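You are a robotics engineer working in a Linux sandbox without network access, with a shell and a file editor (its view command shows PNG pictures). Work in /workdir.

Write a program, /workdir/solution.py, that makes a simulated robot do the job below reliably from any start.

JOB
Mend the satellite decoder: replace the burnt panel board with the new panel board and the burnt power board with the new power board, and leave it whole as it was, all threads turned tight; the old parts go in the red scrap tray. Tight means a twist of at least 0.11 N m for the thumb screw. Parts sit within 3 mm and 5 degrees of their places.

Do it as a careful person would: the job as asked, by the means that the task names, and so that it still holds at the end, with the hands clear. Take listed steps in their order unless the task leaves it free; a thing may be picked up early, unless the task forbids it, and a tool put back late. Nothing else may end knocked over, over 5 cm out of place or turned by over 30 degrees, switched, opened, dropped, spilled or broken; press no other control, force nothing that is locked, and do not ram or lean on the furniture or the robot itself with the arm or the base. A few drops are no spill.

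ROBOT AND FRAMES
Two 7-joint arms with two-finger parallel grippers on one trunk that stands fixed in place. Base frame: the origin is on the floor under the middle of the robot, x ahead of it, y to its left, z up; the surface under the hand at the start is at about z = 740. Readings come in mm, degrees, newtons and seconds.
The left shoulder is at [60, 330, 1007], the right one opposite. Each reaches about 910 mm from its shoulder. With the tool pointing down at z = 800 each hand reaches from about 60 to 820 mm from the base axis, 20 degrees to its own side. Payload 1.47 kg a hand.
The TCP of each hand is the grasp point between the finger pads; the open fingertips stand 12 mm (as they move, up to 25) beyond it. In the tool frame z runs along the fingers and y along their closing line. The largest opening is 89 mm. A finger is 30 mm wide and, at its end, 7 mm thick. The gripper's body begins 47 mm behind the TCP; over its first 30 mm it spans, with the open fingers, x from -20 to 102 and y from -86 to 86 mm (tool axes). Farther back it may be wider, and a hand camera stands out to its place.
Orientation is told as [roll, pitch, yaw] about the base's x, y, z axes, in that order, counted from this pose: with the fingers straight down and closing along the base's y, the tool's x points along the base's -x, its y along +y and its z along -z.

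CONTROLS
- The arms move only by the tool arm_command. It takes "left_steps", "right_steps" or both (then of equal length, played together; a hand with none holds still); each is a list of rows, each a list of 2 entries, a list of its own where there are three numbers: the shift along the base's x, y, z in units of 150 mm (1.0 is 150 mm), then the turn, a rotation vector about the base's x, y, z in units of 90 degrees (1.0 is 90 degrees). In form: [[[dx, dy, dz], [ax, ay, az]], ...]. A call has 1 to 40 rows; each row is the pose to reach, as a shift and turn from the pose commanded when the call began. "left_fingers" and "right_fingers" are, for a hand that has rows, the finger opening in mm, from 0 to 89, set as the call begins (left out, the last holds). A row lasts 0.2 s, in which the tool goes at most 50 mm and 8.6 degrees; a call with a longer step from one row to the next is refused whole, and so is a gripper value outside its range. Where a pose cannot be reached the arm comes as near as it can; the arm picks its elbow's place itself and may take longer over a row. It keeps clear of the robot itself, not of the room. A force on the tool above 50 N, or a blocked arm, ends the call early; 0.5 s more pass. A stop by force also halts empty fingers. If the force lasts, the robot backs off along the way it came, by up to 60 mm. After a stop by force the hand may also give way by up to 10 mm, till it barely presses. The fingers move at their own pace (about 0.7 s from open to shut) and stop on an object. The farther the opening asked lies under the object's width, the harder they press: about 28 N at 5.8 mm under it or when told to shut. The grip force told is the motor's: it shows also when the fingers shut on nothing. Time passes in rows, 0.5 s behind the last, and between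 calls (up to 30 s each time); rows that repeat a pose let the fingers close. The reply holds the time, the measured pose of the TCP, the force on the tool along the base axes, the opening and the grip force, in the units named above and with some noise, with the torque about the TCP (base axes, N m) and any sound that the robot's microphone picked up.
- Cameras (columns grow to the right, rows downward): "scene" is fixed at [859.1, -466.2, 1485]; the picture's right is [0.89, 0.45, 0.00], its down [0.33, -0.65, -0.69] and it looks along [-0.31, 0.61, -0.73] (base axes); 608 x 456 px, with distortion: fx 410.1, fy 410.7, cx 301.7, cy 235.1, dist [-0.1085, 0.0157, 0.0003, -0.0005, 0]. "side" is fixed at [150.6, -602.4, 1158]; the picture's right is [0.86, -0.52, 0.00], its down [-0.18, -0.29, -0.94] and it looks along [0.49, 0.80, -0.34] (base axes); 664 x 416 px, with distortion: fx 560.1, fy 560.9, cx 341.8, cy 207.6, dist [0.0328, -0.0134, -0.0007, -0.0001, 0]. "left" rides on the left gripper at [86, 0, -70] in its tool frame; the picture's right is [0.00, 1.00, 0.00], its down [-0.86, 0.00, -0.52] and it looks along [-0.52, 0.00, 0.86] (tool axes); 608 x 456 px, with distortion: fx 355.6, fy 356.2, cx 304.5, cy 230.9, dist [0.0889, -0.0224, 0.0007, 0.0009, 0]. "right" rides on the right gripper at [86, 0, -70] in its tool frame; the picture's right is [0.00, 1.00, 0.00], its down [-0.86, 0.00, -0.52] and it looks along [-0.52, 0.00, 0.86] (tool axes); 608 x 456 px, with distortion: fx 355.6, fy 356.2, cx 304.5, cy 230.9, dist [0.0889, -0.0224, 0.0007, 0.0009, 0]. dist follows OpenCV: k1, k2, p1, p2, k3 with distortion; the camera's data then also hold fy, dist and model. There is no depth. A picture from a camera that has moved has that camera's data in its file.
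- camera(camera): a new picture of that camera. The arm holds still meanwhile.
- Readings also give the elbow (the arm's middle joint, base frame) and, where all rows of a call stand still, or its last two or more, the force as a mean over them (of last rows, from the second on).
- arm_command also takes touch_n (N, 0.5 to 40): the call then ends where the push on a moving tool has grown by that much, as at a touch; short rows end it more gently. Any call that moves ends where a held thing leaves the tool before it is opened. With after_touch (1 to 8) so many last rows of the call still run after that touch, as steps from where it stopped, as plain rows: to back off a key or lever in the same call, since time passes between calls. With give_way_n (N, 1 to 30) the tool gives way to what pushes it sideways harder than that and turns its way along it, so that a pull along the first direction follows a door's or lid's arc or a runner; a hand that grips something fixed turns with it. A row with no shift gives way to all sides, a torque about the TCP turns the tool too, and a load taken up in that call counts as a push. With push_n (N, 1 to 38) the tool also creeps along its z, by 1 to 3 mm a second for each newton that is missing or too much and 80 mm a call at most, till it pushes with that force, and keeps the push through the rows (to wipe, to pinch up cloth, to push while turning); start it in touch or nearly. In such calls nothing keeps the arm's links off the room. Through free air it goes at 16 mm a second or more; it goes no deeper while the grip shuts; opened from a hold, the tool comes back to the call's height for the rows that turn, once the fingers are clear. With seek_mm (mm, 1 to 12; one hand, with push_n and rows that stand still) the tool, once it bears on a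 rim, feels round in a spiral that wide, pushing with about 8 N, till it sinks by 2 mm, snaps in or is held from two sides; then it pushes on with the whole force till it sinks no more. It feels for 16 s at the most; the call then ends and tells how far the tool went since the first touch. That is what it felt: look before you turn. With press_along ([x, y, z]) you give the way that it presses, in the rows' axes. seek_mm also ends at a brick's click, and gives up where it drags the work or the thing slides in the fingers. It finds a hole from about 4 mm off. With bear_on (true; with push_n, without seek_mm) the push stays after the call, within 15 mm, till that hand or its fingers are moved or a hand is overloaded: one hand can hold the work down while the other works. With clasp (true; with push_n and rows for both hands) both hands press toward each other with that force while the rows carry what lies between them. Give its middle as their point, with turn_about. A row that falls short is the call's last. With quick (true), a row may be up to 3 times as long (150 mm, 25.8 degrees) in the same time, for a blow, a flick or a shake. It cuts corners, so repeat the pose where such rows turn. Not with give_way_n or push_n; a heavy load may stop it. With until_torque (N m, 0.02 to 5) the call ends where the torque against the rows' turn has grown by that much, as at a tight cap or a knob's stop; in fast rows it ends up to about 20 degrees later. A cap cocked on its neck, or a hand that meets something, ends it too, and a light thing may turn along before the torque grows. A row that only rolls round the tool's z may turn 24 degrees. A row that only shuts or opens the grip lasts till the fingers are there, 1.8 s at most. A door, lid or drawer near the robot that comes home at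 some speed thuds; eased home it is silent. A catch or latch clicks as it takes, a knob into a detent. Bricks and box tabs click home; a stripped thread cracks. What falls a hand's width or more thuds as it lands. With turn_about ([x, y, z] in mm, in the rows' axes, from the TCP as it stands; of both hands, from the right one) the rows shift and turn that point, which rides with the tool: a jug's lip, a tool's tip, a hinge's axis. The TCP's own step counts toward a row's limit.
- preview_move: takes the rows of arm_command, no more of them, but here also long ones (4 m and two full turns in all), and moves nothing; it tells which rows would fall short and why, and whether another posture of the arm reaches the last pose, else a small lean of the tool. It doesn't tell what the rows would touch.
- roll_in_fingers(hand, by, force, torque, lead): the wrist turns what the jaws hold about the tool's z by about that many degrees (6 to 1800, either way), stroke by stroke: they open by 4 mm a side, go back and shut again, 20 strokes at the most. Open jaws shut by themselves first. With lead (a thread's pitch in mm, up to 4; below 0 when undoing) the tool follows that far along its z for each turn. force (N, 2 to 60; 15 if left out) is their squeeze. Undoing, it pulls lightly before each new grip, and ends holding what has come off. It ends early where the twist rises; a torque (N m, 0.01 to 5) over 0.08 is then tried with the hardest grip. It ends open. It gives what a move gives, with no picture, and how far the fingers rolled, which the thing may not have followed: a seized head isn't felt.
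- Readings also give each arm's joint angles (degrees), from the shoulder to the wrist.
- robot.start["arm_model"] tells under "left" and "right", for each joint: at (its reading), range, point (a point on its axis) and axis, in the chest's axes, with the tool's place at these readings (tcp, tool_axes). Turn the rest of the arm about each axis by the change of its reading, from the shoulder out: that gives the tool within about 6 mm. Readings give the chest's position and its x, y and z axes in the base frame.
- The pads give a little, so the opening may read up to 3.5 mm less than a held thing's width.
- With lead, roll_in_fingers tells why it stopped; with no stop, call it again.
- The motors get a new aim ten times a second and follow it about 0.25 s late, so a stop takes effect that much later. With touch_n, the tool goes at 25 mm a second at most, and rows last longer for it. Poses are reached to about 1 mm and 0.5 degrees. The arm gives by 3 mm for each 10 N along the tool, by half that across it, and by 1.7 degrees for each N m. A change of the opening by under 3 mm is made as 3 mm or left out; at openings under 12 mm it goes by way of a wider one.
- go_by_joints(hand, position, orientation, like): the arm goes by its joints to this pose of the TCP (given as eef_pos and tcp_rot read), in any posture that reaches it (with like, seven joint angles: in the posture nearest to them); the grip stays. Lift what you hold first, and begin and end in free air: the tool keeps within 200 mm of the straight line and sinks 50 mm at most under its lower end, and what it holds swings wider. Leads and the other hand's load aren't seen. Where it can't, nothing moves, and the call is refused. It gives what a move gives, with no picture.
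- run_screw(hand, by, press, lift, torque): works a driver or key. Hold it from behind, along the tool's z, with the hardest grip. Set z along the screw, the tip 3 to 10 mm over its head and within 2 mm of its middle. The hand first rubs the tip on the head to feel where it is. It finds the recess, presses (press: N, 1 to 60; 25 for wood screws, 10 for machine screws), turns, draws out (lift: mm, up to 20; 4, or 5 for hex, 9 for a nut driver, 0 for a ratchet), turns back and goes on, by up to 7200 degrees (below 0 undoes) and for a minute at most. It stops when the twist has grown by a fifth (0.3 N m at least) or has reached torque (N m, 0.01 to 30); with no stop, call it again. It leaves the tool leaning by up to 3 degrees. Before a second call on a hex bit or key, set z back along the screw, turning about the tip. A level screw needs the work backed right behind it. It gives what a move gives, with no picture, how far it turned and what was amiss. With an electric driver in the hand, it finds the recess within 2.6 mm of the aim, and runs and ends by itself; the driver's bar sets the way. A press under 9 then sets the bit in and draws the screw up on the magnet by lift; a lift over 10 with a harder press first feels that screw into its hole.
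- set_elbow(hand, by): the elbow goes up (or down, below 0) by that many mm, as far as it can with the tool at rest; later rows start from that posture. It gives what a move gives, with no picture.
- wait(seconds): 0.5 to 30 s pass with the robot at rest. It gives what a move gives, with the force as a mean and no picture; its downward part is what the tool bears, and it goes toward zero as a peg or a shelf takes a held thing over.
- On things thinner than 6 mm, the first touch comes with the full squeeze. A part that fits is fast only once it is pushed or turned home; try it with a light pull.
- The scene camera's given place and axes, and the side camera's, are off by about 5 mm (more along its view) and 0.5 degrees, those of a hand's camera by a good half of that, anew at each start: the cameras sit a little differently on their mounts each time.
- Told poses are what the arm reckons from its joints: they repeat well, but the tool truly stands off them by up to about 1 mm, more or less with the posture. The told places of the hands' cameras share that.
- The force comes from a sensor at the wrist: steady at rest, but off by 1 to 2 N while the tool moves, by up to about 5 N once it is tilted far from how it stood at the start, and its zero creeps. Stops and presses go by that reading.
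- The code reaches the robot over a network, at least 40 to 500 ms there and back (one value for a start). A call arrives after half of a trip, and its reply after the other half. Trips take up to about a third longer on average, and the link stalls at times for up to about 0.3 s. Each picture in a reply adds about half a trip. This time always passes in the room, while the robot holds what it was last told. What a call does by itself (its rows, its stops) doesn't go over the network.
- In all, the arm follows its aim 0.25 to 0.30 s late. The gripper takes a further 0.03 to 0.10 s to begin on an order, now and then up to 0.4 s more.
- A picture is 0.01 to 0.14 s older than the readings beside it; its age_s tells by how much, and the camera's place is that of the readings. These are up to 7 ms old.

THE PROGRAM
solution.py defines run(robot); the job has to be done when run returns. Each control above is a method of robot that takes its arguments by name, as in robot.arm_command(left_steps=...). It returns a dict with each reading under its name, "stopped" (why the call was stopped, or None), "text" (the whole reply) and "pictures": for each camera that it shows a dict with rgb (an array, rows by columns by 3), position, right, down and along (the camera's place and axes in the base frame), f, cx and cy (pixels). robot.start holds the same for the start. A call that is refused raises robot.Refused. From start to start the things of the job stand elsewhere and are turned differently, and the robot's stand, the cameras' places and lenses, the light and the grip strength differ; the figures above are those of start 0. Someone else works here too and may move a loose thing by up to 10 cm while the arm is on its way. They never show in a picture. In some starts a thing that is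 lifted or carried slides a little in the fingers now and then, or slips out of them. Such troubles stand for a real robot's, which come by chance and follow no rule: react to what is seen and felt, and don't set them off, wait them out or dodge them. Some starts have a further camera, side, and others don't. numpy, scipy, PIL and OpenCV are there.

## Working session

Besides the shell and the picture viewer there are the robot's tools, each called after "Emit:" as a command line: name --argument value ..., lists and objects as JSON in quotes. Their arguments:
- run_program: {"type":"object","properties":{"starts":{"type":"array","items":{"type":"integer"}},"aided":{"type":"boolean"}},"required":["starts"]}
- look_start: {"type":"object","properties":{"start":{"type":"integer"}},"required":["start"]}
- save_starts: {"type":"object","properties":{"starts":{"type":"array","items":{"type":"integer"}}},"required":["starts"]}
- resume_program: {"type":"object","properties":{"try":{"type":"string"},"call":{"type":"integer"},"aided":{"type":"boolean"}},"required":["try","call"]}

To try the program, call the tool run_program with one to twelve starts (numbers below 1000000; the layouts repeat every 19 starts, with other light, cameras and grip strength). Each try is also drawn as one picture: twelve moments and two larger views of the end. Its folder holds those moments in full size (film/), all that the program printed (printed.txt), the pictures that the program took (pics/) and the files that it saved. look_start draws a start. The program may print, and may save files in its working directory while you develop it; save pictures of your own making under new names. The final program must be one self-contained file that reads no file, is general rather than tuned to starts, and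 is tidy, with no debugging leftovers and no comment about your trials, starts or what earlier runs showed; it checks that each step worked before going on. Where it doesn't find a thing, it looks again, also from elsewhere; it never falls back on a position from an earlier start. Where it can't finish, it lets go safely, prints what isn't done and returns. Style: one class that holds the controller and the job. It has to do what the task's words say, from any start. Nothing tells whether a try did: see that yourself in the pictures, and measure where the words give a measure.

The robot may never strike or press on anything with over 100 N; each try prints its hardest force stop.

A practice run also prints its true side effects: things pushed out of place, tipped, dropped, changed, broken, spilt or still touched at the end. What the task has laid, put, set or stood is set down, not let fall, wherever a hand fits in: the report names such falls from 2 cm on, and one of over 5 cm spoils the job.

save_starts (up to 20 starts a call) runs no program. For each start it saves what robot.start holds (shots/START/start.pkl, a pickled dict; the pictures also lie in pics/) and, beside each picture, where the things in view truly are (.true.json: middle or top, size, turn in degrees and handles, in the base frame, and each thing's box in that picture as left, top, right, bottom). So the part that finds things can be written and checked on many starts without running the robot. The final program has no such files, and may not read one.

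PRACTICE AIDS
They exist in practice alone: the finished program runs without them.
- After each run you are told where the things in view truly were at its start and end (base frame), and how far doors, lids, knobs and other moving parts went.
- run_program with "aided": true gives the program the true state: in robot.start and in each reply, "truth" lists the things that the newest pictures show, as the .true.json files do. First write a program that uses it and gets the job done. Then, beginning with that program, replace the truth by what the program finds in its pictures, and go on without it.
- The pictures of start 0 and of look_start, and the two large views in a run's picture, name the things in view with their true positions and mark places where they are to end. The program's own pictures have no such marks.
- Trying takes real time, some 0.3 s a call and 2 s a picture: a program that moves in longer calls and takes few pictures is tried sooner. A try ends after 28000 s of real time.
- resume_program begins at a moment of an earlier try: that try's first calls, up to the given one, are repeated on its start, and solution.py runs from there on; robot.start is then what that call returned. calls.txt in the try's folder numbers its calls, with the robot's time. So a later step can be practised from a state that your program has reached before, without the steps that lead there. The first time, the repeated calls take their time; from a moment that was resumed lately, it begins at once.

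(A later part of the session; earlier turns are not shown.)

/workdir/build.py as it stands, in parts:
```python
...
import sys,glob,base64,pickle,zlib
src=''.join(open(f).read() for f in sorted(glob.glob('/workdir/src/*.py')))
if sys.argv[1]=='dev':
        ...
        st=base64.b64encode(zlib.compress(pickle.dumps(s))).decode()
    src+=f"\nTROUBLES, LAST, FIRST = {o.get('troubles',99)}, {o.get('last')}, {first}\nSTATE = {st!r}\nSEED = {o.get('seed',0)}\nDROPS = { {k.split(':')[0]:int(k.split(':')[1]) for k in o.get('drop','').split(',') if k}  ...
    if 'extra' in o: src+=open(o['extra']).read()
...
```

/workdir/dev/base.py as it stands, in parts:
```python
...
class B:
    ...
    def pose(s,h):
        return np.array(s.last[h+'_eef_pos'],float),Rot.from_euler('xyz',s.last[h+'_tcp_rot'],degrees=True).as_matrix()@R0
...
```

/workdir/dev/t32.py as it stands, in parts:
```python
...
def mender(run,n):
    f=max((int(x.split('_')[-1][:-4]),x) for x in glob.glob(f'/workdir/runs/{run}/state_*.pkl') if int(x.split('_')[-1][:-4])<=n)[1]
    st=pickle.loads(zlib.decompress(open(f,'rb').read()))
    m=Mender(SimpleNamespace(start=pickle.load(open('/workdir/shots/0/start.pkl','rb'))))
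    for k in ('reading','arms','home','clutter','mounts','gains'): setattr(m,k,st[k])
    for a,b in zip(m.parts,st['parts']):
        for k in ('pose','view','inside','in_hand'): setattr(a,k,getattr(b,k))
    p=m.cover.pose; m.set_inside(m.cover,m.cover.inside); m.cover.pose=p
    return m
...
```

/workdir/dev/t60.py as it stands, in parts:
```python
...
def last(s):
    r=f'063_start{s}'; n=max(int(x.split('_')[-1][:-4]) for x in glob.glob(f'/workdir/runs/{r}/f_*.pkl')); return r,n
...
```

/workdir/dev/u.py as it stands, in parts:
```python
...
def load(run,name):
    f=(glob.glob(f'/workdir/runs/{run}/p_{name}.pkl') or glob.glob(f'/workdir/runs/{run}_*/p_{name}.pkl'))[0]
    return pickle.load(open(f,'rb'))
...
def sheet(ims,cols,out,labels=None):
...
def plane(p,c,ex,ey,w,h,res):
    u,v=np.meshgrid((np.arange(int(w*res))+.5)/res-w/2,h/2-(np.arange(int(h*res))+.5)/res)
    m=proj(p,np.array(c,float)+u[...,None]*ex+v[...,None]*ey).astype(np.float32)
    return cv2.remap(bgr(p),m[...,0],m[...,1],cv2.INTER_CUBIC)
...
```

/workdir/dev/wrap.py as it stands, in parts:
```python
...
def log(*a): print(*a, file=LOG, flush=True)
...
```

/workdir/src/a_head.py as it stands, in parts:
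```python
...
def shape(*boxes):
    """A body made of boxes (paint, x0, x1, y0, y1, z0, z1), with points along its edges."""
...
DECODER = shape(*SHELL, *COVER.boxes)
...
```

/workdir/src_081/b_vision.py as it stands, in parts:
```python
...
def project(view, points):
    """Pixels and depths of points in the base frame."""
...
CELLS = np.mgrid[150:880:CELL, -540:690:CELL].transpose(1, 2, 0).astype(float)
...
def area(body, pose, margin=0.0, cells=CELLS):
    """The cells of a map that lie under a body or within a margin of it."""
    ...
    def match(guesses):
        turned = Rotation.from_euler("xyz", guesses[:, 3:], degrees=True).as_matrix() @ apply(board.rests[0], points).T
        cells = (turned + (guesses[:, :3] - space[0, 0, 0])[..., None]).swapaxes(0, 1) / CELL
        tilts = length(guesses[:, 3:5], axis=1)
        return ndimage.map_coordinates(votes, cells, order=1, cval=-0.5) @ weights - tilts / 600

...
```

```bash
cd /workdir && W=160 dev/lg 084_start136 124 142 'look>|pic'; W=150 dev/lg 084_start195 300 440 'swing|look>|rise|pic|stroke|fit measure' | cut -c1-150 | awk 'NR<75'
```

```text
124 t335 let_go>set_fingers r 496.3 -257.6 775.4 | 0 0 180 F -0.2 0.1 -0.1 Tz 0.0 w 36.1 0 q -6 7 
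 T link plug [(482, -258, 745, -90, 21)]
125 t337 rise>move r 495.8 -258.0 889.8 | 0 0 180 F -0.3 0.3 -0.1 Tz 0.0 w 36.1 0 q -6 9 
===== put the burnt panel board in the tray 125
 recognise scrap tray 1 0s 0.95 0.00 [ 699.6 -359.8 740. ] yaw 89.8 tilt [-0. 0.]
 fit confirm 0.98 [393.4 -81.5 740.4] yaw -90.5 tilt [ 0.1 -0. ] moved [-0.5 -0.1 0.6] [0. 0.2 0. ]
 T burnt panel board [(344, -81, 765, -90, 0)]
134 t355 take_out>move r 346.8 -81.2 811.8 | 0 0 -90 F -0.4 0.3 -0.3 Tz 0.0 w 2.3 25 q 3 -49 
 T burnt panel board [(344, -81, 777, -90, 0)]
135 t357 carry>move r 346.9 -81.3 844.0 | 0 0 -90 F -0.3 0.3 -0.4 Tz -0.01 w 2.3 24 q 3 -49 
 T burnt panel board [(344, -82, 809, -90, 0)]
136 t360 carry_along>carry r 278.6 -80.4 813.6 | 0 0 -90 F -0.3 0.2 -0.4 Tz 0.0 w 2.3 24 q 8 -42 
 T burnt panel board [(276, -81, 779, -91, 0)]
137 t364 carry_along>carry r 277.2 -255.5 813.9 | 0 0 -91 F -0.4 0.6 0.0 Tz 0.0 w 0.0 23 q -10 -64 stopped in row 19 (right hand): the held thing left the tool;
 T burnt panel board [(196, -235, 541, -89, 39)]
!!!!! 137 RuntimeError('the right hand has no proper hold of the burnt panel board')
===== draw the hands clear 137
138 t365 clear_hands>set_fingers l 472.0 392.1 1106.7 | 0 18 45 F 0.1 -0.1 -0.5 Tz -0.01 w 14.1 0 q -11 -149 heard: thud
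 T burnt panel board [(91, -205, 4, -142, 90)]
139 t367 let_go>set_fingers r 277.2 -255.4 813.9 | 0 0 -91 F -0.2 0.2 -0.2 Tz 0.0 w 12.9 0 q -10 -64 
140 t368 rise>move r 276.9 -256.0 889.5 | 0 0 -91 F -0.3 0.2 -0.1 Tz -0.01 w 12.9 0 q -9 -64 
141 t371 travel>swing r 472.0 -392.5 1107.3 | 0 18 -45 F -0.3 0.2 -0.6 Tz 0.0 w 12.9 0 q -5 -149 
===== put the burnt panel board in the tray 141
 rel [ 1.7 121.7 -0.5] yaw 0.2 tilt [-3.9 0.2]
 rel [ -0.7 121.7 -0.6] yaw 0.7 tilt [-3.9 0.3]
301 t635 line_up>slide_cover r 453.0 -22.4 824.9 | 0 1 90 F 0.5 0.1 -2.5 Tz 0.08 w 40.0 28 q 2 129 
 T vented cover [(455, -23, 785, -90, 1)]
 T link plug [(416, -62, 773, -90, 0)]
 T thumb screw [(513, 76, 799, -53, 1), (512, -121, 801, -49, 1)]
302 t636 seat>move r 450.0 -22.9 825.0 | 0 1 90 F 0.5 -0.4 -2.9 Tz 0.03 w 40.0 28 q 2 130 
 T new panel board [(400, -21, 765, -91, 1)]
 T vented cover [(452, -23, 786, -90, 1)]
 T thumb screw [(510, 75, 800, -53, 1), (510, -121, 802, -49, 1)]
 rel [ 0.6 0.5 10.8] yaw 0.0 tilt [ 0.4 -0.4]
 rel [ 1. 1.1 10.8] yaw 0.1 tilt [ 0.4 -0.4]
305 t643 seat>lower r 449.3 -22.9 813.4 | -1 0 90 F 0.5 -0.7 -1.8 Tz 0.01 w 40.0 28 q 2 130 TOUCH
 T new power board [(468, 32, 766, -90, 0)]
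 T new panel board [(400, -22, 765, -90, 1)]
 T vented cover [(452, -23, 774, -90, 1)]
 T thumb screw [(509, 75, 794, -53, 0), (496, -117, 794, -126, 91)]
306 t644 let_go>set_fingers r 449.3 -22.8 813.5 | -1 0 90 F 0.3 -0.7 -0.2 Tz 0.01 w 63.6 0 q 2 130 
 T vented cover [(452, -23, 773, -90, 1)]
 T thumb screw [(509, 75, 794, -53, 0), (487, -129, 794, -124, 91)]
 T thumb screw [(509, 75, 794, -53, 0), (481, -138, 793, 56, 89)]
 rel [ 1.2 1.2 -1.2] yaw 0.1 tilt [ 0.8 -0.3]
 rel [ 0.3 0.9 -1.2] yaw 0.0 tilt [ 0.8 -0.3]
===== tighten thumb screw 1 309
 screw [508.5 74.3 801.6] (array([508.5, 74.3, 793.6]), 0, 1)
 fit confirm 1.00 [448.8 -23.7 740.4] yaw -90.2 tilt [ 0.1 -0.1] moved [ 0.5 -0. -0.1] [ 0.1 -0.1 0.1]
316 t663 reach_screw>move r 508.3 73.1 839.5 | 0 0 22 F 0.4 -0.5 -0.4 Tz 0.02 w 28.4 0 q 4 -159 
317 t666 reach_screw>feel r 508.4 74.3 816.2 | 0 0 22 F 0.6 -0.6 -0.4 Tz 0.01 w 28.4 0 q 4 -158 
 T decoder base [(450, -23, 763, -90, 0)]
 T new power board [(467, 32, 766, -90, 0)]
 T new panel board [(399, -23, 765, -90, 2)]
 T vented cover [(451, -23, 773, -90, 1)]
 T thumb screw [(508, 75, 793, -13, 0), (481, -138, 793, 56, 89)]
 T new power board [(467, 31, 766, -90, 0)]
 T thumb screw [(508, 75, 792, 27, 0), (481, -139, 793, 56, 89)]
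 T thumb screw [(508, 75, 792, 27, 0), (481, -138, 793, 56, 89)]
 T new power board [(467, 32, 766, -90, 0)]
 T thumb screw [(508, 75, 792, 68, 0), (481, -138, 793, 56, 89)]
 T thumb screw [(508, 75, 791, 108, 0), (481, -138, 793, 56, 89)]
 T new power board [(468, 32, 766, -90, 0)]
 T thumb screw [(508, 75, 791, 147, 0), (481, -138, 793, 56, 89)]
 T new power board [(467, 32, 766, -90, 0)]
 T thumb screw [(508, 75, 790, -169, 0), (481, -138, 793, 56, 89)]
 T new power board [(468, 32, 766, -90, 0)]
 T new panel board [(399, -22, 765, -90, 2)]
 T vented cover [(451, -23, 774, -90, 0)]
 T thumb screw [(508, 75, 789, -78, 0), (481, -138, 794, 56, 88)]
 T thumb screw [(508, 75, 789, -83, 0), (481, -138, 794, 56, 88)]
 T thumb screw [(508, 75, 789, -88, 0), (481, -138, 794, 56, 88)]
===== tighten thumb screw 2 332
 screw [ 507.4 -121.9 801.6] None
 glints [507. 75. 795.3] [ 636. -228. 751.] [768. -54. 748.] [831. 252. 748.] [ 633. -285. 751.] [855. 240. 748.]
 screw [507. 75. 795.3] (array([509. , 75. , 793.3]), 0, 1)
 screw [ 636. -228. 751.] None
 screw [768. -54. 748.] None
 screw [831. 252. 748.] None
 screw [ 633. -285. 751.] None
 fit confirm 1.00 [448.5 -23.5 740.1] yaw -90.2 tilt [-0. -0.1] moved [-0.2 -0.3 -0.2] [-0.1 0. 0.1]
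361 t789 reach_screw>move r 507.4 -121.4 838.9 | 0 0 5 F 0.8 -0.7 -0.6 Tz 0.02 w 28.1 0 q 3 -159 
362 t791 reach_screw>feel r 507.6 -121.3 815.7 | 0 0 5 F 0.6 -0.5 -0.5 Tz 0.02 w 28.1 0 q 3 -159 
!!!!! 363 RuntimeError("the screw's head is not between the fingers")
===== draw the hands clear 363
364 t796 clear_hands>set_fingers l 472.0 392.3 1107.1 | 0 18 45 F 0.2 0.4 0.2 Tz 0.01 w 88.8 0 q 1 -148 
365 t797 clear_hands>set_fingers r 507.4 -122.0 814.4 | 0 0 45 F 0.9 -0.8 -0.5 Tz 0.01 w 14.0 0 q -48 141 
366 t798 clear_hands>move r 507.7 -122.0 874.9 | 0 0 45 F 0.9 -0.9 -0.8 Tz 0.02 w 14.0 0 q -56 146 
===== tighten thumb screw 2 368
 recognise decoder 1 1s 0.99 0.17 [448.9 -23.9 740. ] yaw -90.1 tilt [0. 0.]
 screw [ 507.7 -122. 801. ] None
 glints [507. 75. 795.] [ 636. -231. 751.] [768. -54. 748.] [855. 240. 748.] [774. 291. 748.] [831. 255. 748.]
 screw [507. 75. 795.] (array([509., 75., 793.]), 0, 1)
 screw [ 636. -231. 751.] None
 screw [768. -54. 748.] None
 screw [855. 240. 748.] None
 screw [774. 291. 748.] None
```

View /workdir/runs/084_start136/film.png

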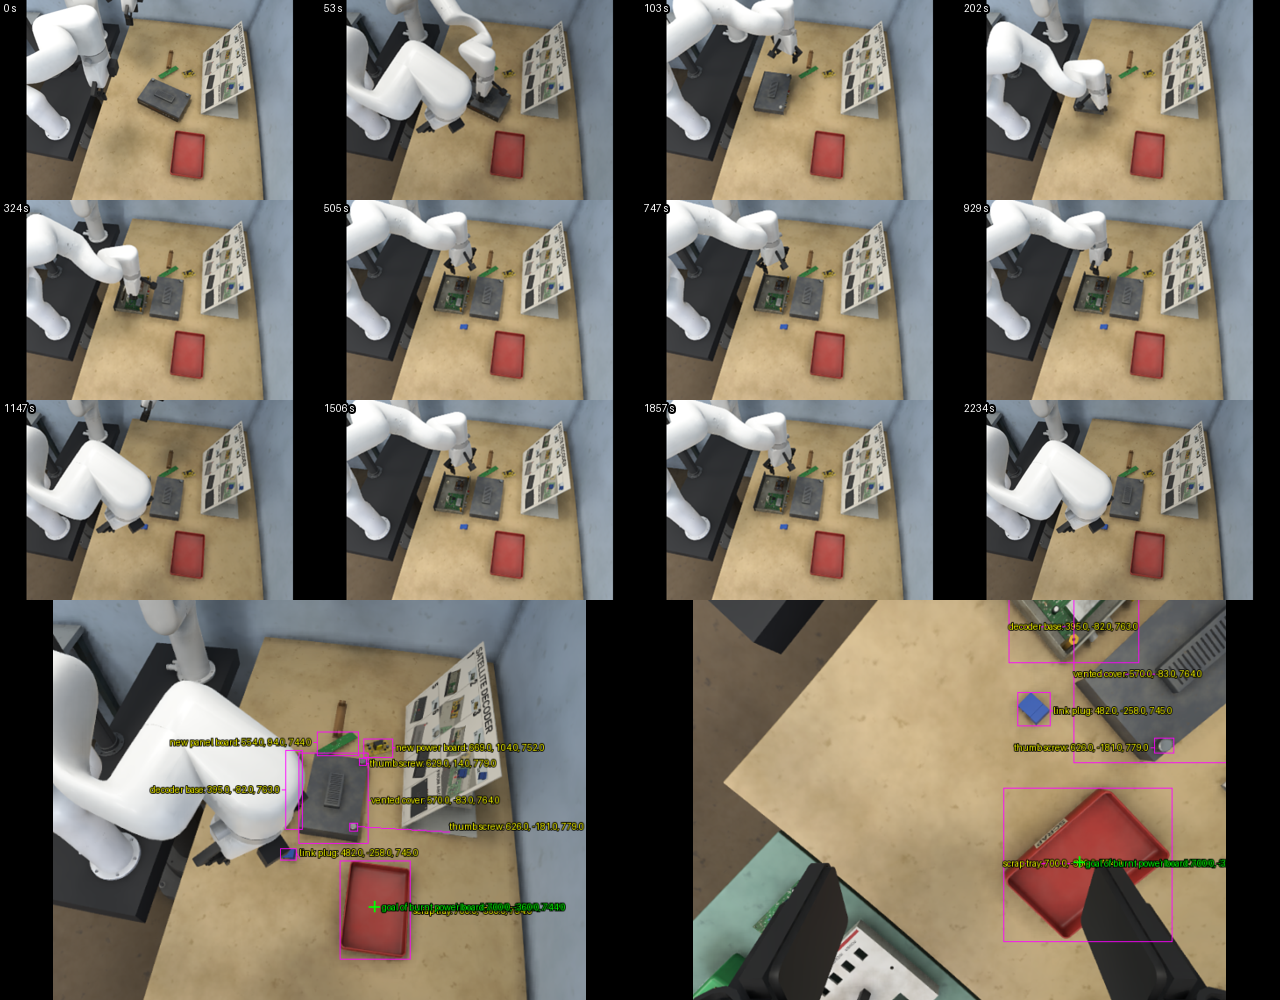

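```bash
cd /workdir && grep -n "TABLE_EDGE\|CELL\b\|CELLS =" src/*.py; sed -n '/^def plan/,/^def candidates/p' src/b_vision.py; sed -n '/^def glints/,$p' src/b_vision.py; grep -n "^def " src/b_vision.py
```

```text
src/a_head.py:14:TABLE_EDGE = 230  # the table is sure to reach this near to the robot
src/b_vision.py:86:    on_the_table = origin[..., 0] + ahead * (origin[..., 2] - TABLE) / np.maximum(-up, 1e-6) > TABLE_EDGE
src/b_vision.py:224:CELL = 3
src/b_vision.py:226:CELLS = np.mgrid[150:880:CELL, -540:690:CELL].transpose(1, 2, 0).astype(float)
src/b_vision.py:267:    corners = (apply(pose, body.corners.reshape(-1, 3))[:, :2] - cells[0, 0]) / CELL
src/b_vision.py:270:    cv2.polylines(cv2.fillConvexPoly(mask, hull, 1), [hull], True, 1, max(round(2 * margin / CELL), 1))
src/b_vision.py:276:    reach = CELL * int((length(body.corners, axis=2).max() + length(pose[:2, 3]) + outer) / CELL + 1)
src/b_vision.py:277:    cells = np.mgrid[-reach:reach + 1:CELL, -reach:reach + 1:CELL].transpose(1, 2, 0)
src/b_vision.py:368:    space = np.mgrid[-120:120:CELL, -120:120:CELL, -3:87:CELL].transpose(1, 2, 3, 0) + (*near[:2], TABLE)
src/b_vision.py:374:        cells = (turned + (guesses[:, :3] - space[0, 0, 0])[..., None]).swapaxes(0, 1) / CELL
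src/d_job.py:497:        return floating(item, wanted if away[cell] < CELL else shift(*CELLS[cell] - wanted[:2, 3]) @ wanted, 0)
def plan(views, paint, height):
    """A map of the table at a height: 1 where the views show the paint, -1 where not, 0 where unseen."""
    votes, seen = 0, 0
    for view in views:
        pixels = project(view, np.insert(CELLS, 2, TABLE + height, 2))[0]
        votes += sample(view.open * (2 * painted(view, paint) - 1), pixels)
        seen += sample(view.open, pixels)
    return votes / np.maximum(seen, 1)


def area(body, pose, margin=0.0, cells=CELLS):
    """The cells of a map that lie under a body or within a margin of it."""
    corners = (apply(pose, body.corners.reshape(-1, 3))[:, :2] - cells[0, 0]) / CELL
    mask = np.zeros(cells.shape[:2], np.uint8)
    hull = cv2.convexHull(np.round(corners[:, ::-1]).astype(np.int32))
    cv2.polylines(cv2.fillConvexPoly(mask, hull, 1), [hull], True, 1, max(round(2 * margin / CELL), 1))
    return mask > 0


def mean_under(values, body, pose, inner=None, outer=0.0):
    """For a body put at each cell of a map, the map's mean under it, or between two margins round it."""
    reach = CELL * int((length(body.corners, axis=2).max() + length(pose[:2, 3]) + outer) / CELL + 1)
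    cells = np.mgrid[-reach:reach + 1:CELL, -reach:reach + 1:CELL].transpose(1, 2, 0)
    stencil = area(body, pose, outer, cells)
    if inner is not None:
        stencil &= ~area(body, pose, inner, cells)
    return cv2.filter2D(values.astype(np.float32), -1, stencil / stencil.sum(), borderType=cv2.BORDER_REPLICATE)


def candidates(views, item, elsewhere):
def glints(views, scenery, elsewhere):
    """Points at which a patch of steel as big as a screw's head lies, the likeliest first."""
    points, head = resting(CELLS, scenery), shape(("steel", -3, 3, -3, 3, 0, 1))
    votes = np.where(points[..., 2] > TABLE + 40, *[votes_for(views, paint, points, scenery) for paint in SHINY])
    matches = (mean_under(votes, head, np.eye(4)) - mean_under(votes, head, np.eye(4), 9, 18)) * ~elsewhere
    while matches.max() > 0.4:
        cell = np.unravel_index(matches.argmax(), matches.shape)
        matches[length(CELLS - CELLS[cell], axis=2) < 25] = 0
        yield points[cell]


def screw_looks():
    """Poses of a screw, standing and lying, each with its outline and its shine from straight above, cell by mm."""
    cells = np.mgrid[-21:22, -21:22].transpose(1, 2, 0)
    yield shift(z=-2) @ turn(y=-90), np.clip(9.2 - length(cells, axis=2), 0, 1), length(cells, axis=2) < 7
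    for yaw, tip in product(range(0, 360, 5), (17, 13)):
        x, y = np.moveaxis(cells @ turn(z=yaw)[:2, :2], 2, 0)
        radius = np.interp(x, (-6.2, -5.2, 5.2, 6.2, 9, 10, tip, tip + 1), (0, 8.3, 8.3, 4.5, 4.5, 2, 2, 0)) + 1e-6
        outline = np.clip(np.minimum(radius - np.abs(y) + 0.5, radius), 0, 1)
        yield turn(z=yaw), outline, np.exp(-(2 * y / radius) ** 2) * np.interp(x, (5, 6.2, 8, 11), (1, 0.3, 0.9, 0.2))


def recognise_screw(view, point, scenery):
    """The pose of a screw near a point in a view from straight above; None if there is none."""
    points = np.insert(np.mgrid[-45:46, -45:46].transpose(1, 2, 0) + point[:2], 2, point[2], 2)
    red, green, blue = sample(cv2.GaussianBlur(view.image, (0, 0), 0.8), project(view, points)[0]).T + 5
    hue = blue if point[2] > TABLE + 40 else 400 * np.log(blue / red)  # the cover is as grey as steel
    picture, matches = np.array([red, green, hue]).T, []

    def total(values, weights):
        return cv2.filter2D(values.astype(float), -1, weights)[21:-21, 21:-21]

    for pose, outline, shine in screw_looks():
        window = 1.0 * ndimage.binary_dilation(outline, iterations=3)
        parts = [window, window * (outline - np.average(outline, weights=window)),
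                 outline * (shine - np.average(shine, weights=outline))]
        mean, contrast, gleam = (total(picture, part / length(part)) for part in parts)
        spread = total(picture ** 2 + 60, window) - mean ** 2
        explained = (contrast ** 2 + gleam * np.abs(gleam)) / spread
        cell = np.unravel_index(explained.mean(2).argmax(), explained.shape[:2])
        matches.append((explained[cell], cell + point[:2] - 24, pose))
    explained, place, pose = max(matches, key=lambda match: match[0].mean())
    return shift(*resting(place[None, None], scenery)[0, 0]) @ pose if explained.max() > 0.54 else None
23:def sight(point, distance, yaw, lean=0.0):
28:def gripper(opening):
40:def white_balance(rgb):
50:def view_of(picture, gains, mount, opening):
64:def project(view, points):
77:def sample(image, pixels):
83:def cast(origin, targets, things):
101:def blocked(body, pose, things):
111:def outline(view, thing, things):
134:def edge_gaps(view, pose, edges, reach):
159:def leverage(frame, points, slopes):
165:def model(body, pose, slack=FIXED, axes=np.eye(4)):
169:def fit(views, things, reaches=REACHES[1:], mount_slack=FIXED):
214:def by_its_slots(view, pose):
229:def painted(view, paint):
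255:def plan(views, paint, height):
265:def area(body, pose, margin=0.0, cells=CELLS):
274:def mean_under(values, body, pose, inner=None, outer=0.0):
284:def candidates(views, item, elsewhere):
303:def speckle(view, item, pose):
314:def perched(view, item, pose, scenery):
323:def recognise(views, item, poses, scenery=()):
344:def face_of(board):
354:def votes_for(views, paint, points, scenery):
366:def strewn(views, board, near, scenery):
392:def recognise_fallen(views, board, poses, scenery):
407:def tumbled(views, item, near):
430:def recognise_plug(views, plug, poses, scenery):
437:def resting(cells, scenery):
444:def glints(views, scenery, elsewhere):
455:def screw_looks():
466:def recognise_screw(view, point, scenery):
```

```bash
cd /workdir && cat > /tmp/s.py <<'E'
import sys,glob,pickle,zlib; sys.path.insert(0,'/workdir/dev')
import os; os.chdir('/tmp')
exec(''.join(open(f).read() for f in sorted(glob.glob('/workdir/src/*.py'))))
from u import sheet
ims=[];lab=[];seen={}
for d in sorted(glob.glob('/workdir/runs/08[14]_*')+glob.glob('/workdir/runs/074_*')):
    s=int(d.split('start')[1]); seen[s%19]=d
for k in sorted(seen):
    d=seen[k]; F=sorted(glob.glob(d+'/state_*.pkl'),key=lambda f:int(f.split('_')[-1][:-4]))
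    if len(F)<4: print(k,d,'none'); continue
    st=pickle.loads(zlib.decompress(open(F[3],'rb').read()))
    c=st['clutter']; im=np.repeat((~c)[...,None]*np.uint8(200),3,2); im[area(DECODER,st['case'].pose)]=(0,0,255)
    rows=[CELLS[i,0,0] for i in range(len(c)) if (~c[i]).mean()>.3]
    print(k,d[-12:],st['case'].pose[:2,3].round(),st['tray'].pose[:2,3].round(),rows[0],rows[-1],c.shape,CELLS[0,0],CELLS[-1,-1])
    ims.append(cv2.resize(im[::-1,::-1],None,fx=.5,fy=.5,interpolation=cv2.INTER_AREA));lab.append(k)
sheet(ims,5,'a',lab)
E
python /tmp/s.py
```

```text
0 081_start171 [427. -19.] [ 660. -126.] 201.0 879.0 (244, 410) [ 150. -540.] [879. 687.]
1 081_start172 [450. -20.] [ 654. -258.] 192.0 870.0 (244, 410) [ 150. -540.] [879. 687.]
2 084_start192 [453. -25.] [ 654. -255.] 192.0 858.0 (244, 410) [ 150. -540.] [879. 687.]
3 084_start193 [394. -81.] [ 708. -363.] 192.0 879.0 (244, 410) [ 150. -540.] [879. 687.]
4 084_start194 [451.  15.] [ 705. -213.] 210.0 861.0 (244, 410) [ 150. -540.] [879. 687.]
5 084_start195 [452. -19.] [ 654. -258.] 186.0 873.0 (244, 410) [ 150. -540.] [879. 687.]
6 084_start196 [449. -73.] [ 651. -261.] 192.0 879.0 (244, 410) [ 150. -540.] [879. 687.]
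7 084_start197 [451. -20.] [ 651. -258.] 192.0 861.0 (244, 410) [ 150. -540.] [879. 687.]
8 084_start198 [450. -18.] [ 654. -207.] 192.0 879.0 (244, 410) [ 150. -540.] [879. 687.]
9 084_start199 [451. -21.] [ 654. -309.] 189.0 849.0 (244, 410) [ 150. -540.] [879. 687.]
10 084_start200 [449. -19.] [ 711. -258.] 204.0 879.0 (244, 410) [ 150. -540.] [879. 687.]
11 084_start182 [450.  19.] [ 705. -213.] 213.0 879.0 (244, 410) [ 150. -540.] [879. 687.]
12 074_start164 [451.  17.] [ 705. -210.] 210.0 879.0 (244, 410) [ 150. -540.] [879. 687.]
13 074_start165 [451.  13.] [ 654. -213.] 186.0 858.0 (244, 410) [ 150. -540.] [879. 687.]
14 074_start166 [452. -23.] [ 657. -258.] 186.0 879.0 (244, 410) [ 150. -540.] [879. 687.]
15 074_start167 [451. -23.] [ 648. -255.] 192.0 879.0 (244, 410) [ 150. -540.] [879. 687.]
16 081_start168 [452. -20.] [ 660. -258.] 186.0 879.0 (244, 410) [ 150. -540.] [879. 687.]
17 081_start169 [450. -20.] [ 747. -309.] 210.0 879.0 (244, 410) [ 150. -540.] [879. 687.]
18 084_start189 [451. -20.] [ 750. -363.] 213.0 879.0 (244, 410) [ 150. -540.] [879. 687.]
```

View /workdir/v/a.png

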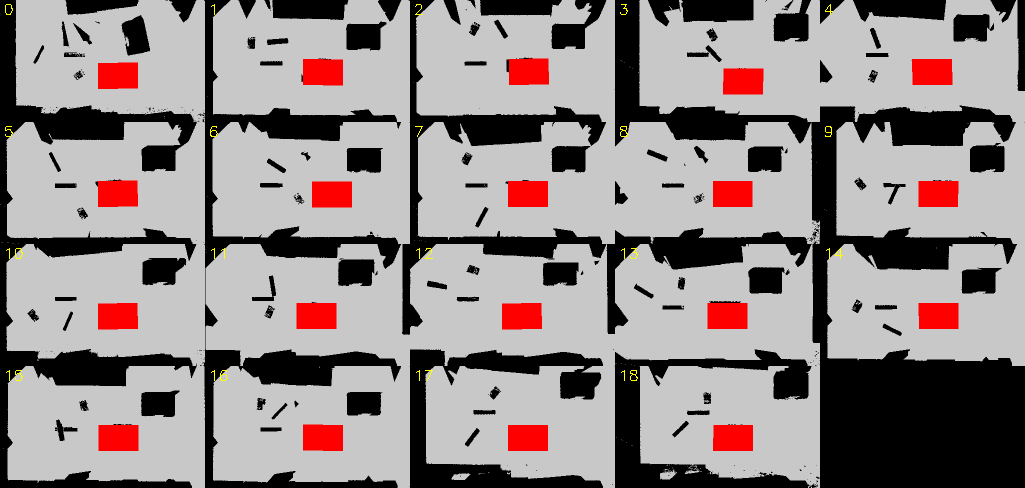

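```bash
cd /workdir && sed -n 222,254p src/b_vision.py; sed -n 354,365p src/b_vision.py; sed -n 437,443p src/b_vision.py;  W=150 dev/lg 084_start195 398 470 'swing|look>|rise|pic|stroke|fit measure|T new|T decoder|T vented|T link' | cut -c1-150 | head -50; ls runs/084_start195/f_3[3-9]* runs/084_start195/f_4[0-3]*
```

```text
# ---------------------------------------------------------------- finding

CELL = 3
SHINY = ("white", "steel")  # the paint that a screw shows on the cover, and elsewhere
CELLS = np.mgrid[150:880:CELL, -540:690:CELL].transpose(1, 2, 0).astype(float)


def painted(view, paint):
    """How surely each pixel of a view shows this paint, from 0 to 1."""
    red, green, blue = np.moveaxis(cv2.GaussianBlur(view.image, (0, 0), 1) + 2, 2, 0)
    warm, cool, light = np.log(red / green), np.log(blue / green), green / np.percentile(green, 80)
    if paint in SHINY:  # small things that are brighter than what they lie on; steel may be bluer instead
        scale = view.focal[0] / (view.eye[2, 3] - TABLE)
        small, large = (cv2.getStructuringElement(cv2.MORPH_ELLIPSE, [int(size * scale) | 1] * 2) for size in (9, 30))
        tones = np.dstack([np.log(blue), cool - warm])
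        ground = cv2.morphologyEx(cv2.morphologyEx(tones, cv2.MORPH_CLOSE, small), cv2.MORPH_OPEN, large)
        brighter, bluer = np.moveaxis(tones - ground, 2, 0)
        return np.clip(np.maximum(brighter, bluer * (paint == "steel")) / 0.15 - 0.5, 0, 1)
    masks = {"table": (np.abs(warm - 0.13) < 0.065) & (np.abs(cool + 0.37) < 0.11) & (light > 0.3),
             "grey": (np.abs(warm) < 0.1) & (np.abs(cool + 0.04) < 0.14) & (light < 1.1),
             "green": (warm < -0.25) & (cool < -0.25),
             "yellow": (np.abs(warm - 0.12) < 0.12) & (cool < -0.52),
             "blue": cool > 0.12,
             "red": warm > 0.55,
             "brown": (np.abs(warm - 0.24) < 0.21) & (warm - cool > 0.13) & (light < 0.62)}
    masks["mixed"] = ~masks["table"] & ~masks["red"]
    mask = masks[paint].astype(np.float32)
    if paint == "brown":  # only its specks of solder tell a burnt board from a shadow on the table
        specks = (blue > 1.2 * ndimage.grey_opening(blue, 7) + 6) & (cv2.blur(mask, (15, 15)) > 0.62)
        mask = ndimage.grey_closing(mask, 9) * np.where(ndimage.distance_transform_edt(~specks) < 18, 1, 0.45)
    return mask


def votes_for(views, paint, points, scenery):
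    """Whether the views show a paint at these points, from -1 to 1; at most 0 where the scenery has that paint."""
    votes, seen = -0.5, 1
    for view in views:
        pixels = project(view, points)[0]
        behind, depth = np.reshape(cast(view.eye[:3, 3], points.reshape(-1, 3), scenery), (2, *pixels.shape[:2]))
        visible = sample(view.open, pixels) * (depth > 0.985)
        votes += visible * (np.where(behind == PAINT[paint], 1, 2) * sample(painted(view, paint), pixels) - 1)
        seen += visible
    return votes / seen


def resting(cells, scenery):
    """Points a screw's radius above the table, or above the scenery on it, for a grid of places."""
    points = np.insert(cells, 2, TABLE, 2).reshape(-1, 3)
    points[:, 2] += 108 - 100 * np.minimum(cast(points + (0, 0, 100), points, scenery)[1], 1)
    return points.reshape(*cells.shape[:2], 3)


398 t854 reach_screw>move r 508.1 -121.9 838.9 | 0 0 5 F 1.0 -0.3 -0.6 Tz 0.02 w 27.6 0 q 1 -160 
399 t856 reach_screw>feel r 507.3 -121.5 815.1 | 0 0 5 F 1.0 -0.3 -0.3 Tz 0.02 w 27.6 0 q 1 -160 
!!!!! 400 RuntimeError("the screw's head is not between the fingers")
===== draw the hands clear 400
401 t861 clear_hands>set_fingers l 471.3 392.2 1107.3 | 0 18 45 F 0.0 0.2 0.2 Tz 0.02 w 88.8 0 q 2 -148 
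402 t862 clear_hands>set_fingers r 507.5 -121.4 814.5 | 0 0 45 F 0.8 -0.6 -0.4 Tz 0.02 w 14.0 0 q -49 140 
403 t864 clear_hands>move r 508.0 -120.9 874.7 | 0 0 45 F 0.8 -0.6 -0.6 Tz 0.01 w 14.0 0 q -55 146 
===== tighten thumb screw 2 405
 recognise decoder 1 1s 0.97 0.17 [448.6 -24.1 740. ] yaw -90.1 tilt [-0. 0.]
 screw [ 507.4 -122.2 801. ] None
 glints [507. 75. 795.] [ 636. -231. 751.] [ 477. -138. 795.] [768. -54. 748.] [831. 252. 748.] [774. 288. 748.]
 screw [507. 75. 795.] (array([510., 75., 793.]), 0, 1)
 screw [ 636. -231. 751.] None
 screw [ 477. -138. 795.] (array([ 474., -137., 795.]), -25, 0)
 T thumb screw [(508, 75, 789, -88, 0), (480, -138, 794, 57, 88)]
!!!!! 430 RuntimeError('the screw has to be laid down and gripped anew')
===== draw the hands clear 430
431 t910 clear_hands>set_fingers l 471.7 392.7 1107.0 | 0 18 45 F 0.0 0.3 0.0 Tz 0.02 w 88.8 0 q -2 -148 
432 t911 carry>move r 474.2 -148.2 841.2 | 0 0 65 F 1.1 -0.8 -0.9 Tz 0.02 w 24.0 28 q 0 139 
 T thumb screw [(508, 75, 789, -88, 0), (480, -137, 822, 57, 88)]
433 t915 lay_aside>carry r 439.9 -259.7 791.6 | 0 0 65 F 1.1 -0.7 -0.8 Tz 0.02 w 24.0 28 q -6 124 
 T thumb screw [(508, 75, 789, -88, 0), (446, -249, 772, 57, 87)]
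434 t917 set_down>lower r 440.4 -260.2 767.0 | 0 0 65 F 1.1 -0.7 -0.3 Tz 0.01 w 24.0 28 q -6 124 TOUCH
 T thumb screw [(508, 75, 789, -88, 0), (446, -249, 748, 56, 88)]
435 t918 let_go>set_fingers r 440.3 -260.2 766.9 | 0 0 65 F 1.3 -0.8 -0.4 Tz 0.02 w 32.5 0 q -6 124 
 T thumb screw [(508, 75, 789, -88, 0), (446, -249, 748, 55, 90)]
===== tighten thumb screw 2 437
 recognise decoder 1 1s 1.00 0.17 [448.8 -24.1 740. ] yaw -90.1 tilt [-0. 0.]
 screw [ 507.6 -122.2 801. ] None
 glints [ 441. -249. 748.] [510. 78. 795.] [ 636. -228. 751.] [840. 165. 748.] [768. -54. 748.] [855. 243. 748.]
 screw [ 441. -249. 748.] (array([ 440., -247., 748.]), -30, 0)
 T thumb screw [(508, 75, 789, -88, 0), (446, -249, 748, 61, 90)]
458 t957 carry>move r 440.3 -246.5 792.7 | 0 0 150 F 1.4 -0.6 -0.8 Tz 0.02 w 15.6 28 q 1 43 
 T thumb screw [(508, 75, 789, -88, 0), (446, -249, 774, 61, 90)]
459 t961 take_screw>carry r 500.8 -302.5 793.2 | 0 15 -90 F 1.6 -0.9 -0.8 Tz 0.08 w 15.6 28 q 10 -110 
 T thumb screw [(508, 75, 789, -88, 0), (501, -291, 777, 164, 105)]
460 t963 set_down>lower r 501.2 -301.5 768.1 | 0 15 -90 F 1.2 -1.1 0.2 Tz 0.08 w 15.6 28 q 11 -111 TOUCH
 T thumb screw [(508, 75, 789, -88, 0), (501, -291, 752, 165, 104)]
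461 t964 let_go>set_fingers r 501.2 -301.5 768.0 | 0 15 -90 F 1.5 -0.7 -0.5 Tz 0.08 w 27.2 0 q 11 -111 
 T thumb screw [(508, 75, 789, -88, 0), (502, -288, 748, -180, 90)]
 screw [ 501. -297. 749.3] (array([ 501., -295., 748.]), 90, 0)
467 t972 take_screw>move r 501.0 -312.5 796.0 | 0 65 -90 F 2.1 -0.9 -0.6 Tz 0.31 w 26.8 0 q 2 -152 
468 t975 take_screw>feel r 501.0 -313.4 765.6 | 0 65 -91 F 2.0 -1.1 -0.6 Tz 0.29 w 26.8 0 q 2 -154 
469 t976 take_hold>set_fingers r 501.0 -313.4 765.7 | 0 65 -91 F 1.9 -1.0 -0.6 Tz 0.29 w 15.6 28 q 2 -154 
 T thumb screw [(508, 75, 789, -88, 0), (501, -288, 748, 179, 90)]
 T thumb screw [(508, 75, 789, -88, 0), (501, -288, 872, 179, 90)]
runs/084_start195/f_336.pkl
runs/084_start195/f_345.pkl
runs/084_start195/f_347.pkl
runs/084_start195/f_350.pkl
runs/084_start195/f_352.pkl
runs/084_start195/f_355.pkl
runs/084_start195/f_358.pkl
runs/084_start195/f_360.pkl
runs/084_start195/f_371.pkl
runs/084_start195/f_373.pkl
runs/084_start195/f_382.pkl
runs/084_start195/f_384.pkl
runs/084_start195/f_387.pkl
runs/084_start195/f_389.pkl
runs/084_start195/f_392.pkl
runs/084_start195/f_394.pkl
runs/084_start195/f_397.pkl
runs/084_start195/f_408.pkl
runs/084_start195/f_410.pkl
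runs/084_start195/f_419.pkl
runs/084_start195/f_421.pkl
runs/084_start195/f_424.pkl
runs/084_start195/f_426.pkl
```

```bash
cd /workdir && cat > /tmp/s.py <<'E'
import re,glob,numpy as np
for f in sorted(glob.glob('/workdir/runs/*/log.txt')):
    L=open(f).read().split('\n')
    for i,l in enumerate(L):
        if 'left the tool' in l and re.match(r'\d+ t',l):
            p=l.split(); hand=np.array(p[4:7],float); name=None; last={}
            for m in L[i+1:i+25]:
                t=re.match(r'\s+T (.*?) (\[.*)',m)
                if t: last[t[1]]=eval(t[2])[0]
                if m.startswith('!!!!!') and not name: name=m
                if m.startswith('=====') and 'clear' not in m: break
            for k,v in last.items():
                if 'panel' in k and (k in (name or '')): print(f.split('/')[3],p[2],k[:3],hand.round(),v,(np.array(v[:2])-hand[:2]).round())
E
python /tmp/s.py; cat > /tmp/s.py <<'E'
import sys,glob,pickle,zlib; sys.path.insert(0,'/workdir/dev')
import os; os.chdir('/tmp')
exec(''.join(open(f).read() for f in sorted(glob.glob('/workdir/src/*.py'))))
from u import sheet
ims=[]
for n in (336,345,426):
    kind,views,rest=pickle.loads(zlib.decompress(open(f'/workdir/runs/084_start195/f_{n}.pkl','rb').read()))
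    for v in views:
        x,y=project(v,np.array([[478,-138,794.]]))[0][0].astype(int)
        im=np.pad(v.image[...,::-1],((300,300),(300,300),(0,0)))[y+240:y+360,x+240:x+360]
        if im.shape[:2]==(120,120): ims.append(cv2.resize(im,(240,240),interpolation=cv2.INTER_CUBIC))
sheet(ims,6,'a')
E
python /tmp/s.py
```

```text
018_start2 fit_panel>hand_over>carry new [609. 121. 828.] (667.0, 137.0, 744.0, -139.0, 90) [58. 16.]
028_start12 seat>line_up>carry new [406.  16. 844.] (431.0, 12.0, 764.0, -105.0, 175) [25. -4.]
028_start22 seat>line_up>carry new [345. -75. 844.] (369.0, -46.0, 763.0, -83.0, 90) [24. 29.]
037_start42 action>scrap>carry bur [504. -64. 844.] (456.0, -39.0, 766.0, -75.0, 83) [-48.  25.]
037_start60 put_in>hand_over>carry new [429. 181. 793.] (456.0, 119.0, 744.0, -74.0, 90) [ 27. -62.]
039_start70 put_in>hand_over>carry new [435. 183. 801.] (400.0, 231.0, 744.0, -60.0, 90) [-35.  48.]
041_start66 scrap>carry_along>carry bur [353. -17. 835.] (350.0, -19.0, 744.0, -86.0, 90) [-3. -2.]
041_start66 line_up>carry_along>carry new [335.  30. 814.] (325.0, 49.0, 744.0, -93.0, 90) [-10.  19.]
041_start76 action>scrap>carry bur [ 495. -163.  844.] (454.0, -194.0, 744.0, -25.0, 90) [-41. -31.]
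047_start85 line_up>carry_along>carry new [335.  98. 814.] (328.0, 120.0, 744.0, -77.0, 90) [-7. 22.]
047_start91 scrap>carry_along>carry bur [ 334. -128.  813.] (319.0, -109.0, 744.0, -86.0, 90) [-15.  20.]
050_start93 action>scrap>carry bur [ 624. -270.  813.] (563.0, -262.0, 744.0, -91.0, 90) [-61.   8.]
051_start108 action>scrap>carry bur [ 478. -183.  844.] (462.0, -189.0, 744.0, -96.0, 90) [-16.  -6.]
051_start108 put_in>hand_over>carry new [463. 162. 822.] (441.0, 232.0, 744.0, -47.0, 90) [-22.  70.]
051_start111 put_in>hand_over>carry new [474. 168. 791.] (449.0, 161.0, 744.0, 7.0, 90) [-25.  -7.]
051_start111 line_up>carry_along>carry new [375. 150. 840.] (383.0, 143.0, 744.0, -51.0, 90) [ 8. -7.]
060_start112 action>scrap>carry bur [ 565. -258.  812.] (502.0, -250.0, 744.0, -85.0, 90) [-63.   8.]
060_start120 action>scrap>carry bur [ 373. -255.  843.] (331.0, -259.0, 744.0, -78.0, 90) [-42.  -4.]
060_start120 action>scrap>carry bur [ 607. -230.  803.] (597.0, -248.0, 748.0, -90.0, 90) [-10. -18.]
060_start120 put_in>hand_over>carry new [463. 168. 800.] (514.0, 205.0, 744.0, 49.0, 90) [51. 37.]
064_start136 put_in>hand_over>carry new [475. 123. 794.] (468.0, 137.0, 744.0, -93.0, 90) [-7. 14.]
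074_start158 scrap>carry_along>carry bur [ 336. -140.  813.] (317.0, -117.0, 744.0, -84.0, 90) [-19.  24.]
074_start163 put_in>hand_over>carry new [386. 139. 821.] (454.0, 176.0, 744.0, -2.0, 90) [68. 37.]
074_start167 scrap>carry_along>carry bur [373. -26. 844.] (385.0, -26.0, 761.0, -91.0, 4) [12.  0.]
084_start136 scrap>carry_along>carry bur [ 277. -256.  814.] (91.0, -205.0, 4.0, -142.0, 90) [-186.   50.]
084_start193 action>scrap>carry bur [ 556. -319.  814.] (537.0, -312.0, 744.0, -78.0, 90) [-19.   7.]
```

View /workdir/v/a.png

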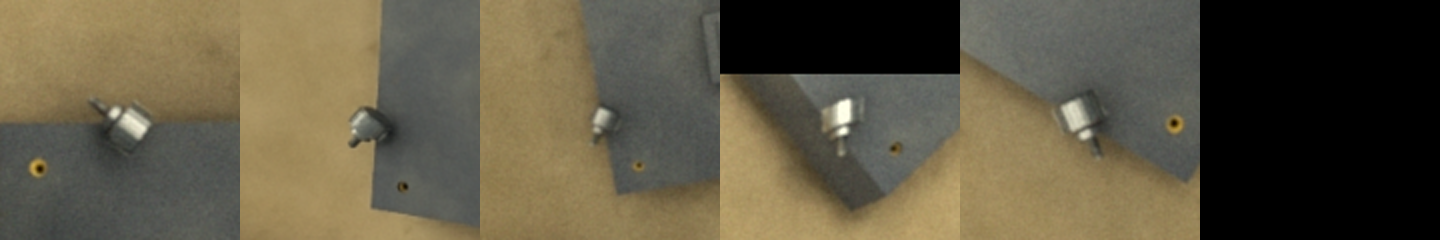

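```bash
cd /workdir && cat > /tmp/s.py <<'E'
import sys,glob,pickle,zlib; sys.path.insert(0,'/workdir/dev')
from u import *
ims=[];lab=[];seen={}
for d in sorted(glob.glob('/workdir/runs/08[14]_*')+glob.glob('/workdir/runs/074_*')):
    s=int(d.split('start')[1]); seen[s%19]=d
for k in sorted(seen):
    d=seen[k]; f=sorted(glob.glob(d+'/pics/00[1-9]_right.png'))[0]
    p=json.load(open(f[:-3]+'json')); p['rgb']=cv2.imread(f)[...,::-1]
    im=plane(p,(300,-100,740),np.array([0,-1.,0]),np.array([1.,0,0]),500,360,.5)
    for x in range(150,400,50): cv2.line(im,(0,int((480-x)/2)),(40,int((480-x)/2)),(0,0,255)); cv2.putText(im,str(x),(42,int((480-x)/2)+4),0,.35,(0,0,255))
    ims.append(im);lab.append(k)
sheet(ims,5,'a',lab)
E
python /tmp/s.py
```

```text
(no output)
```

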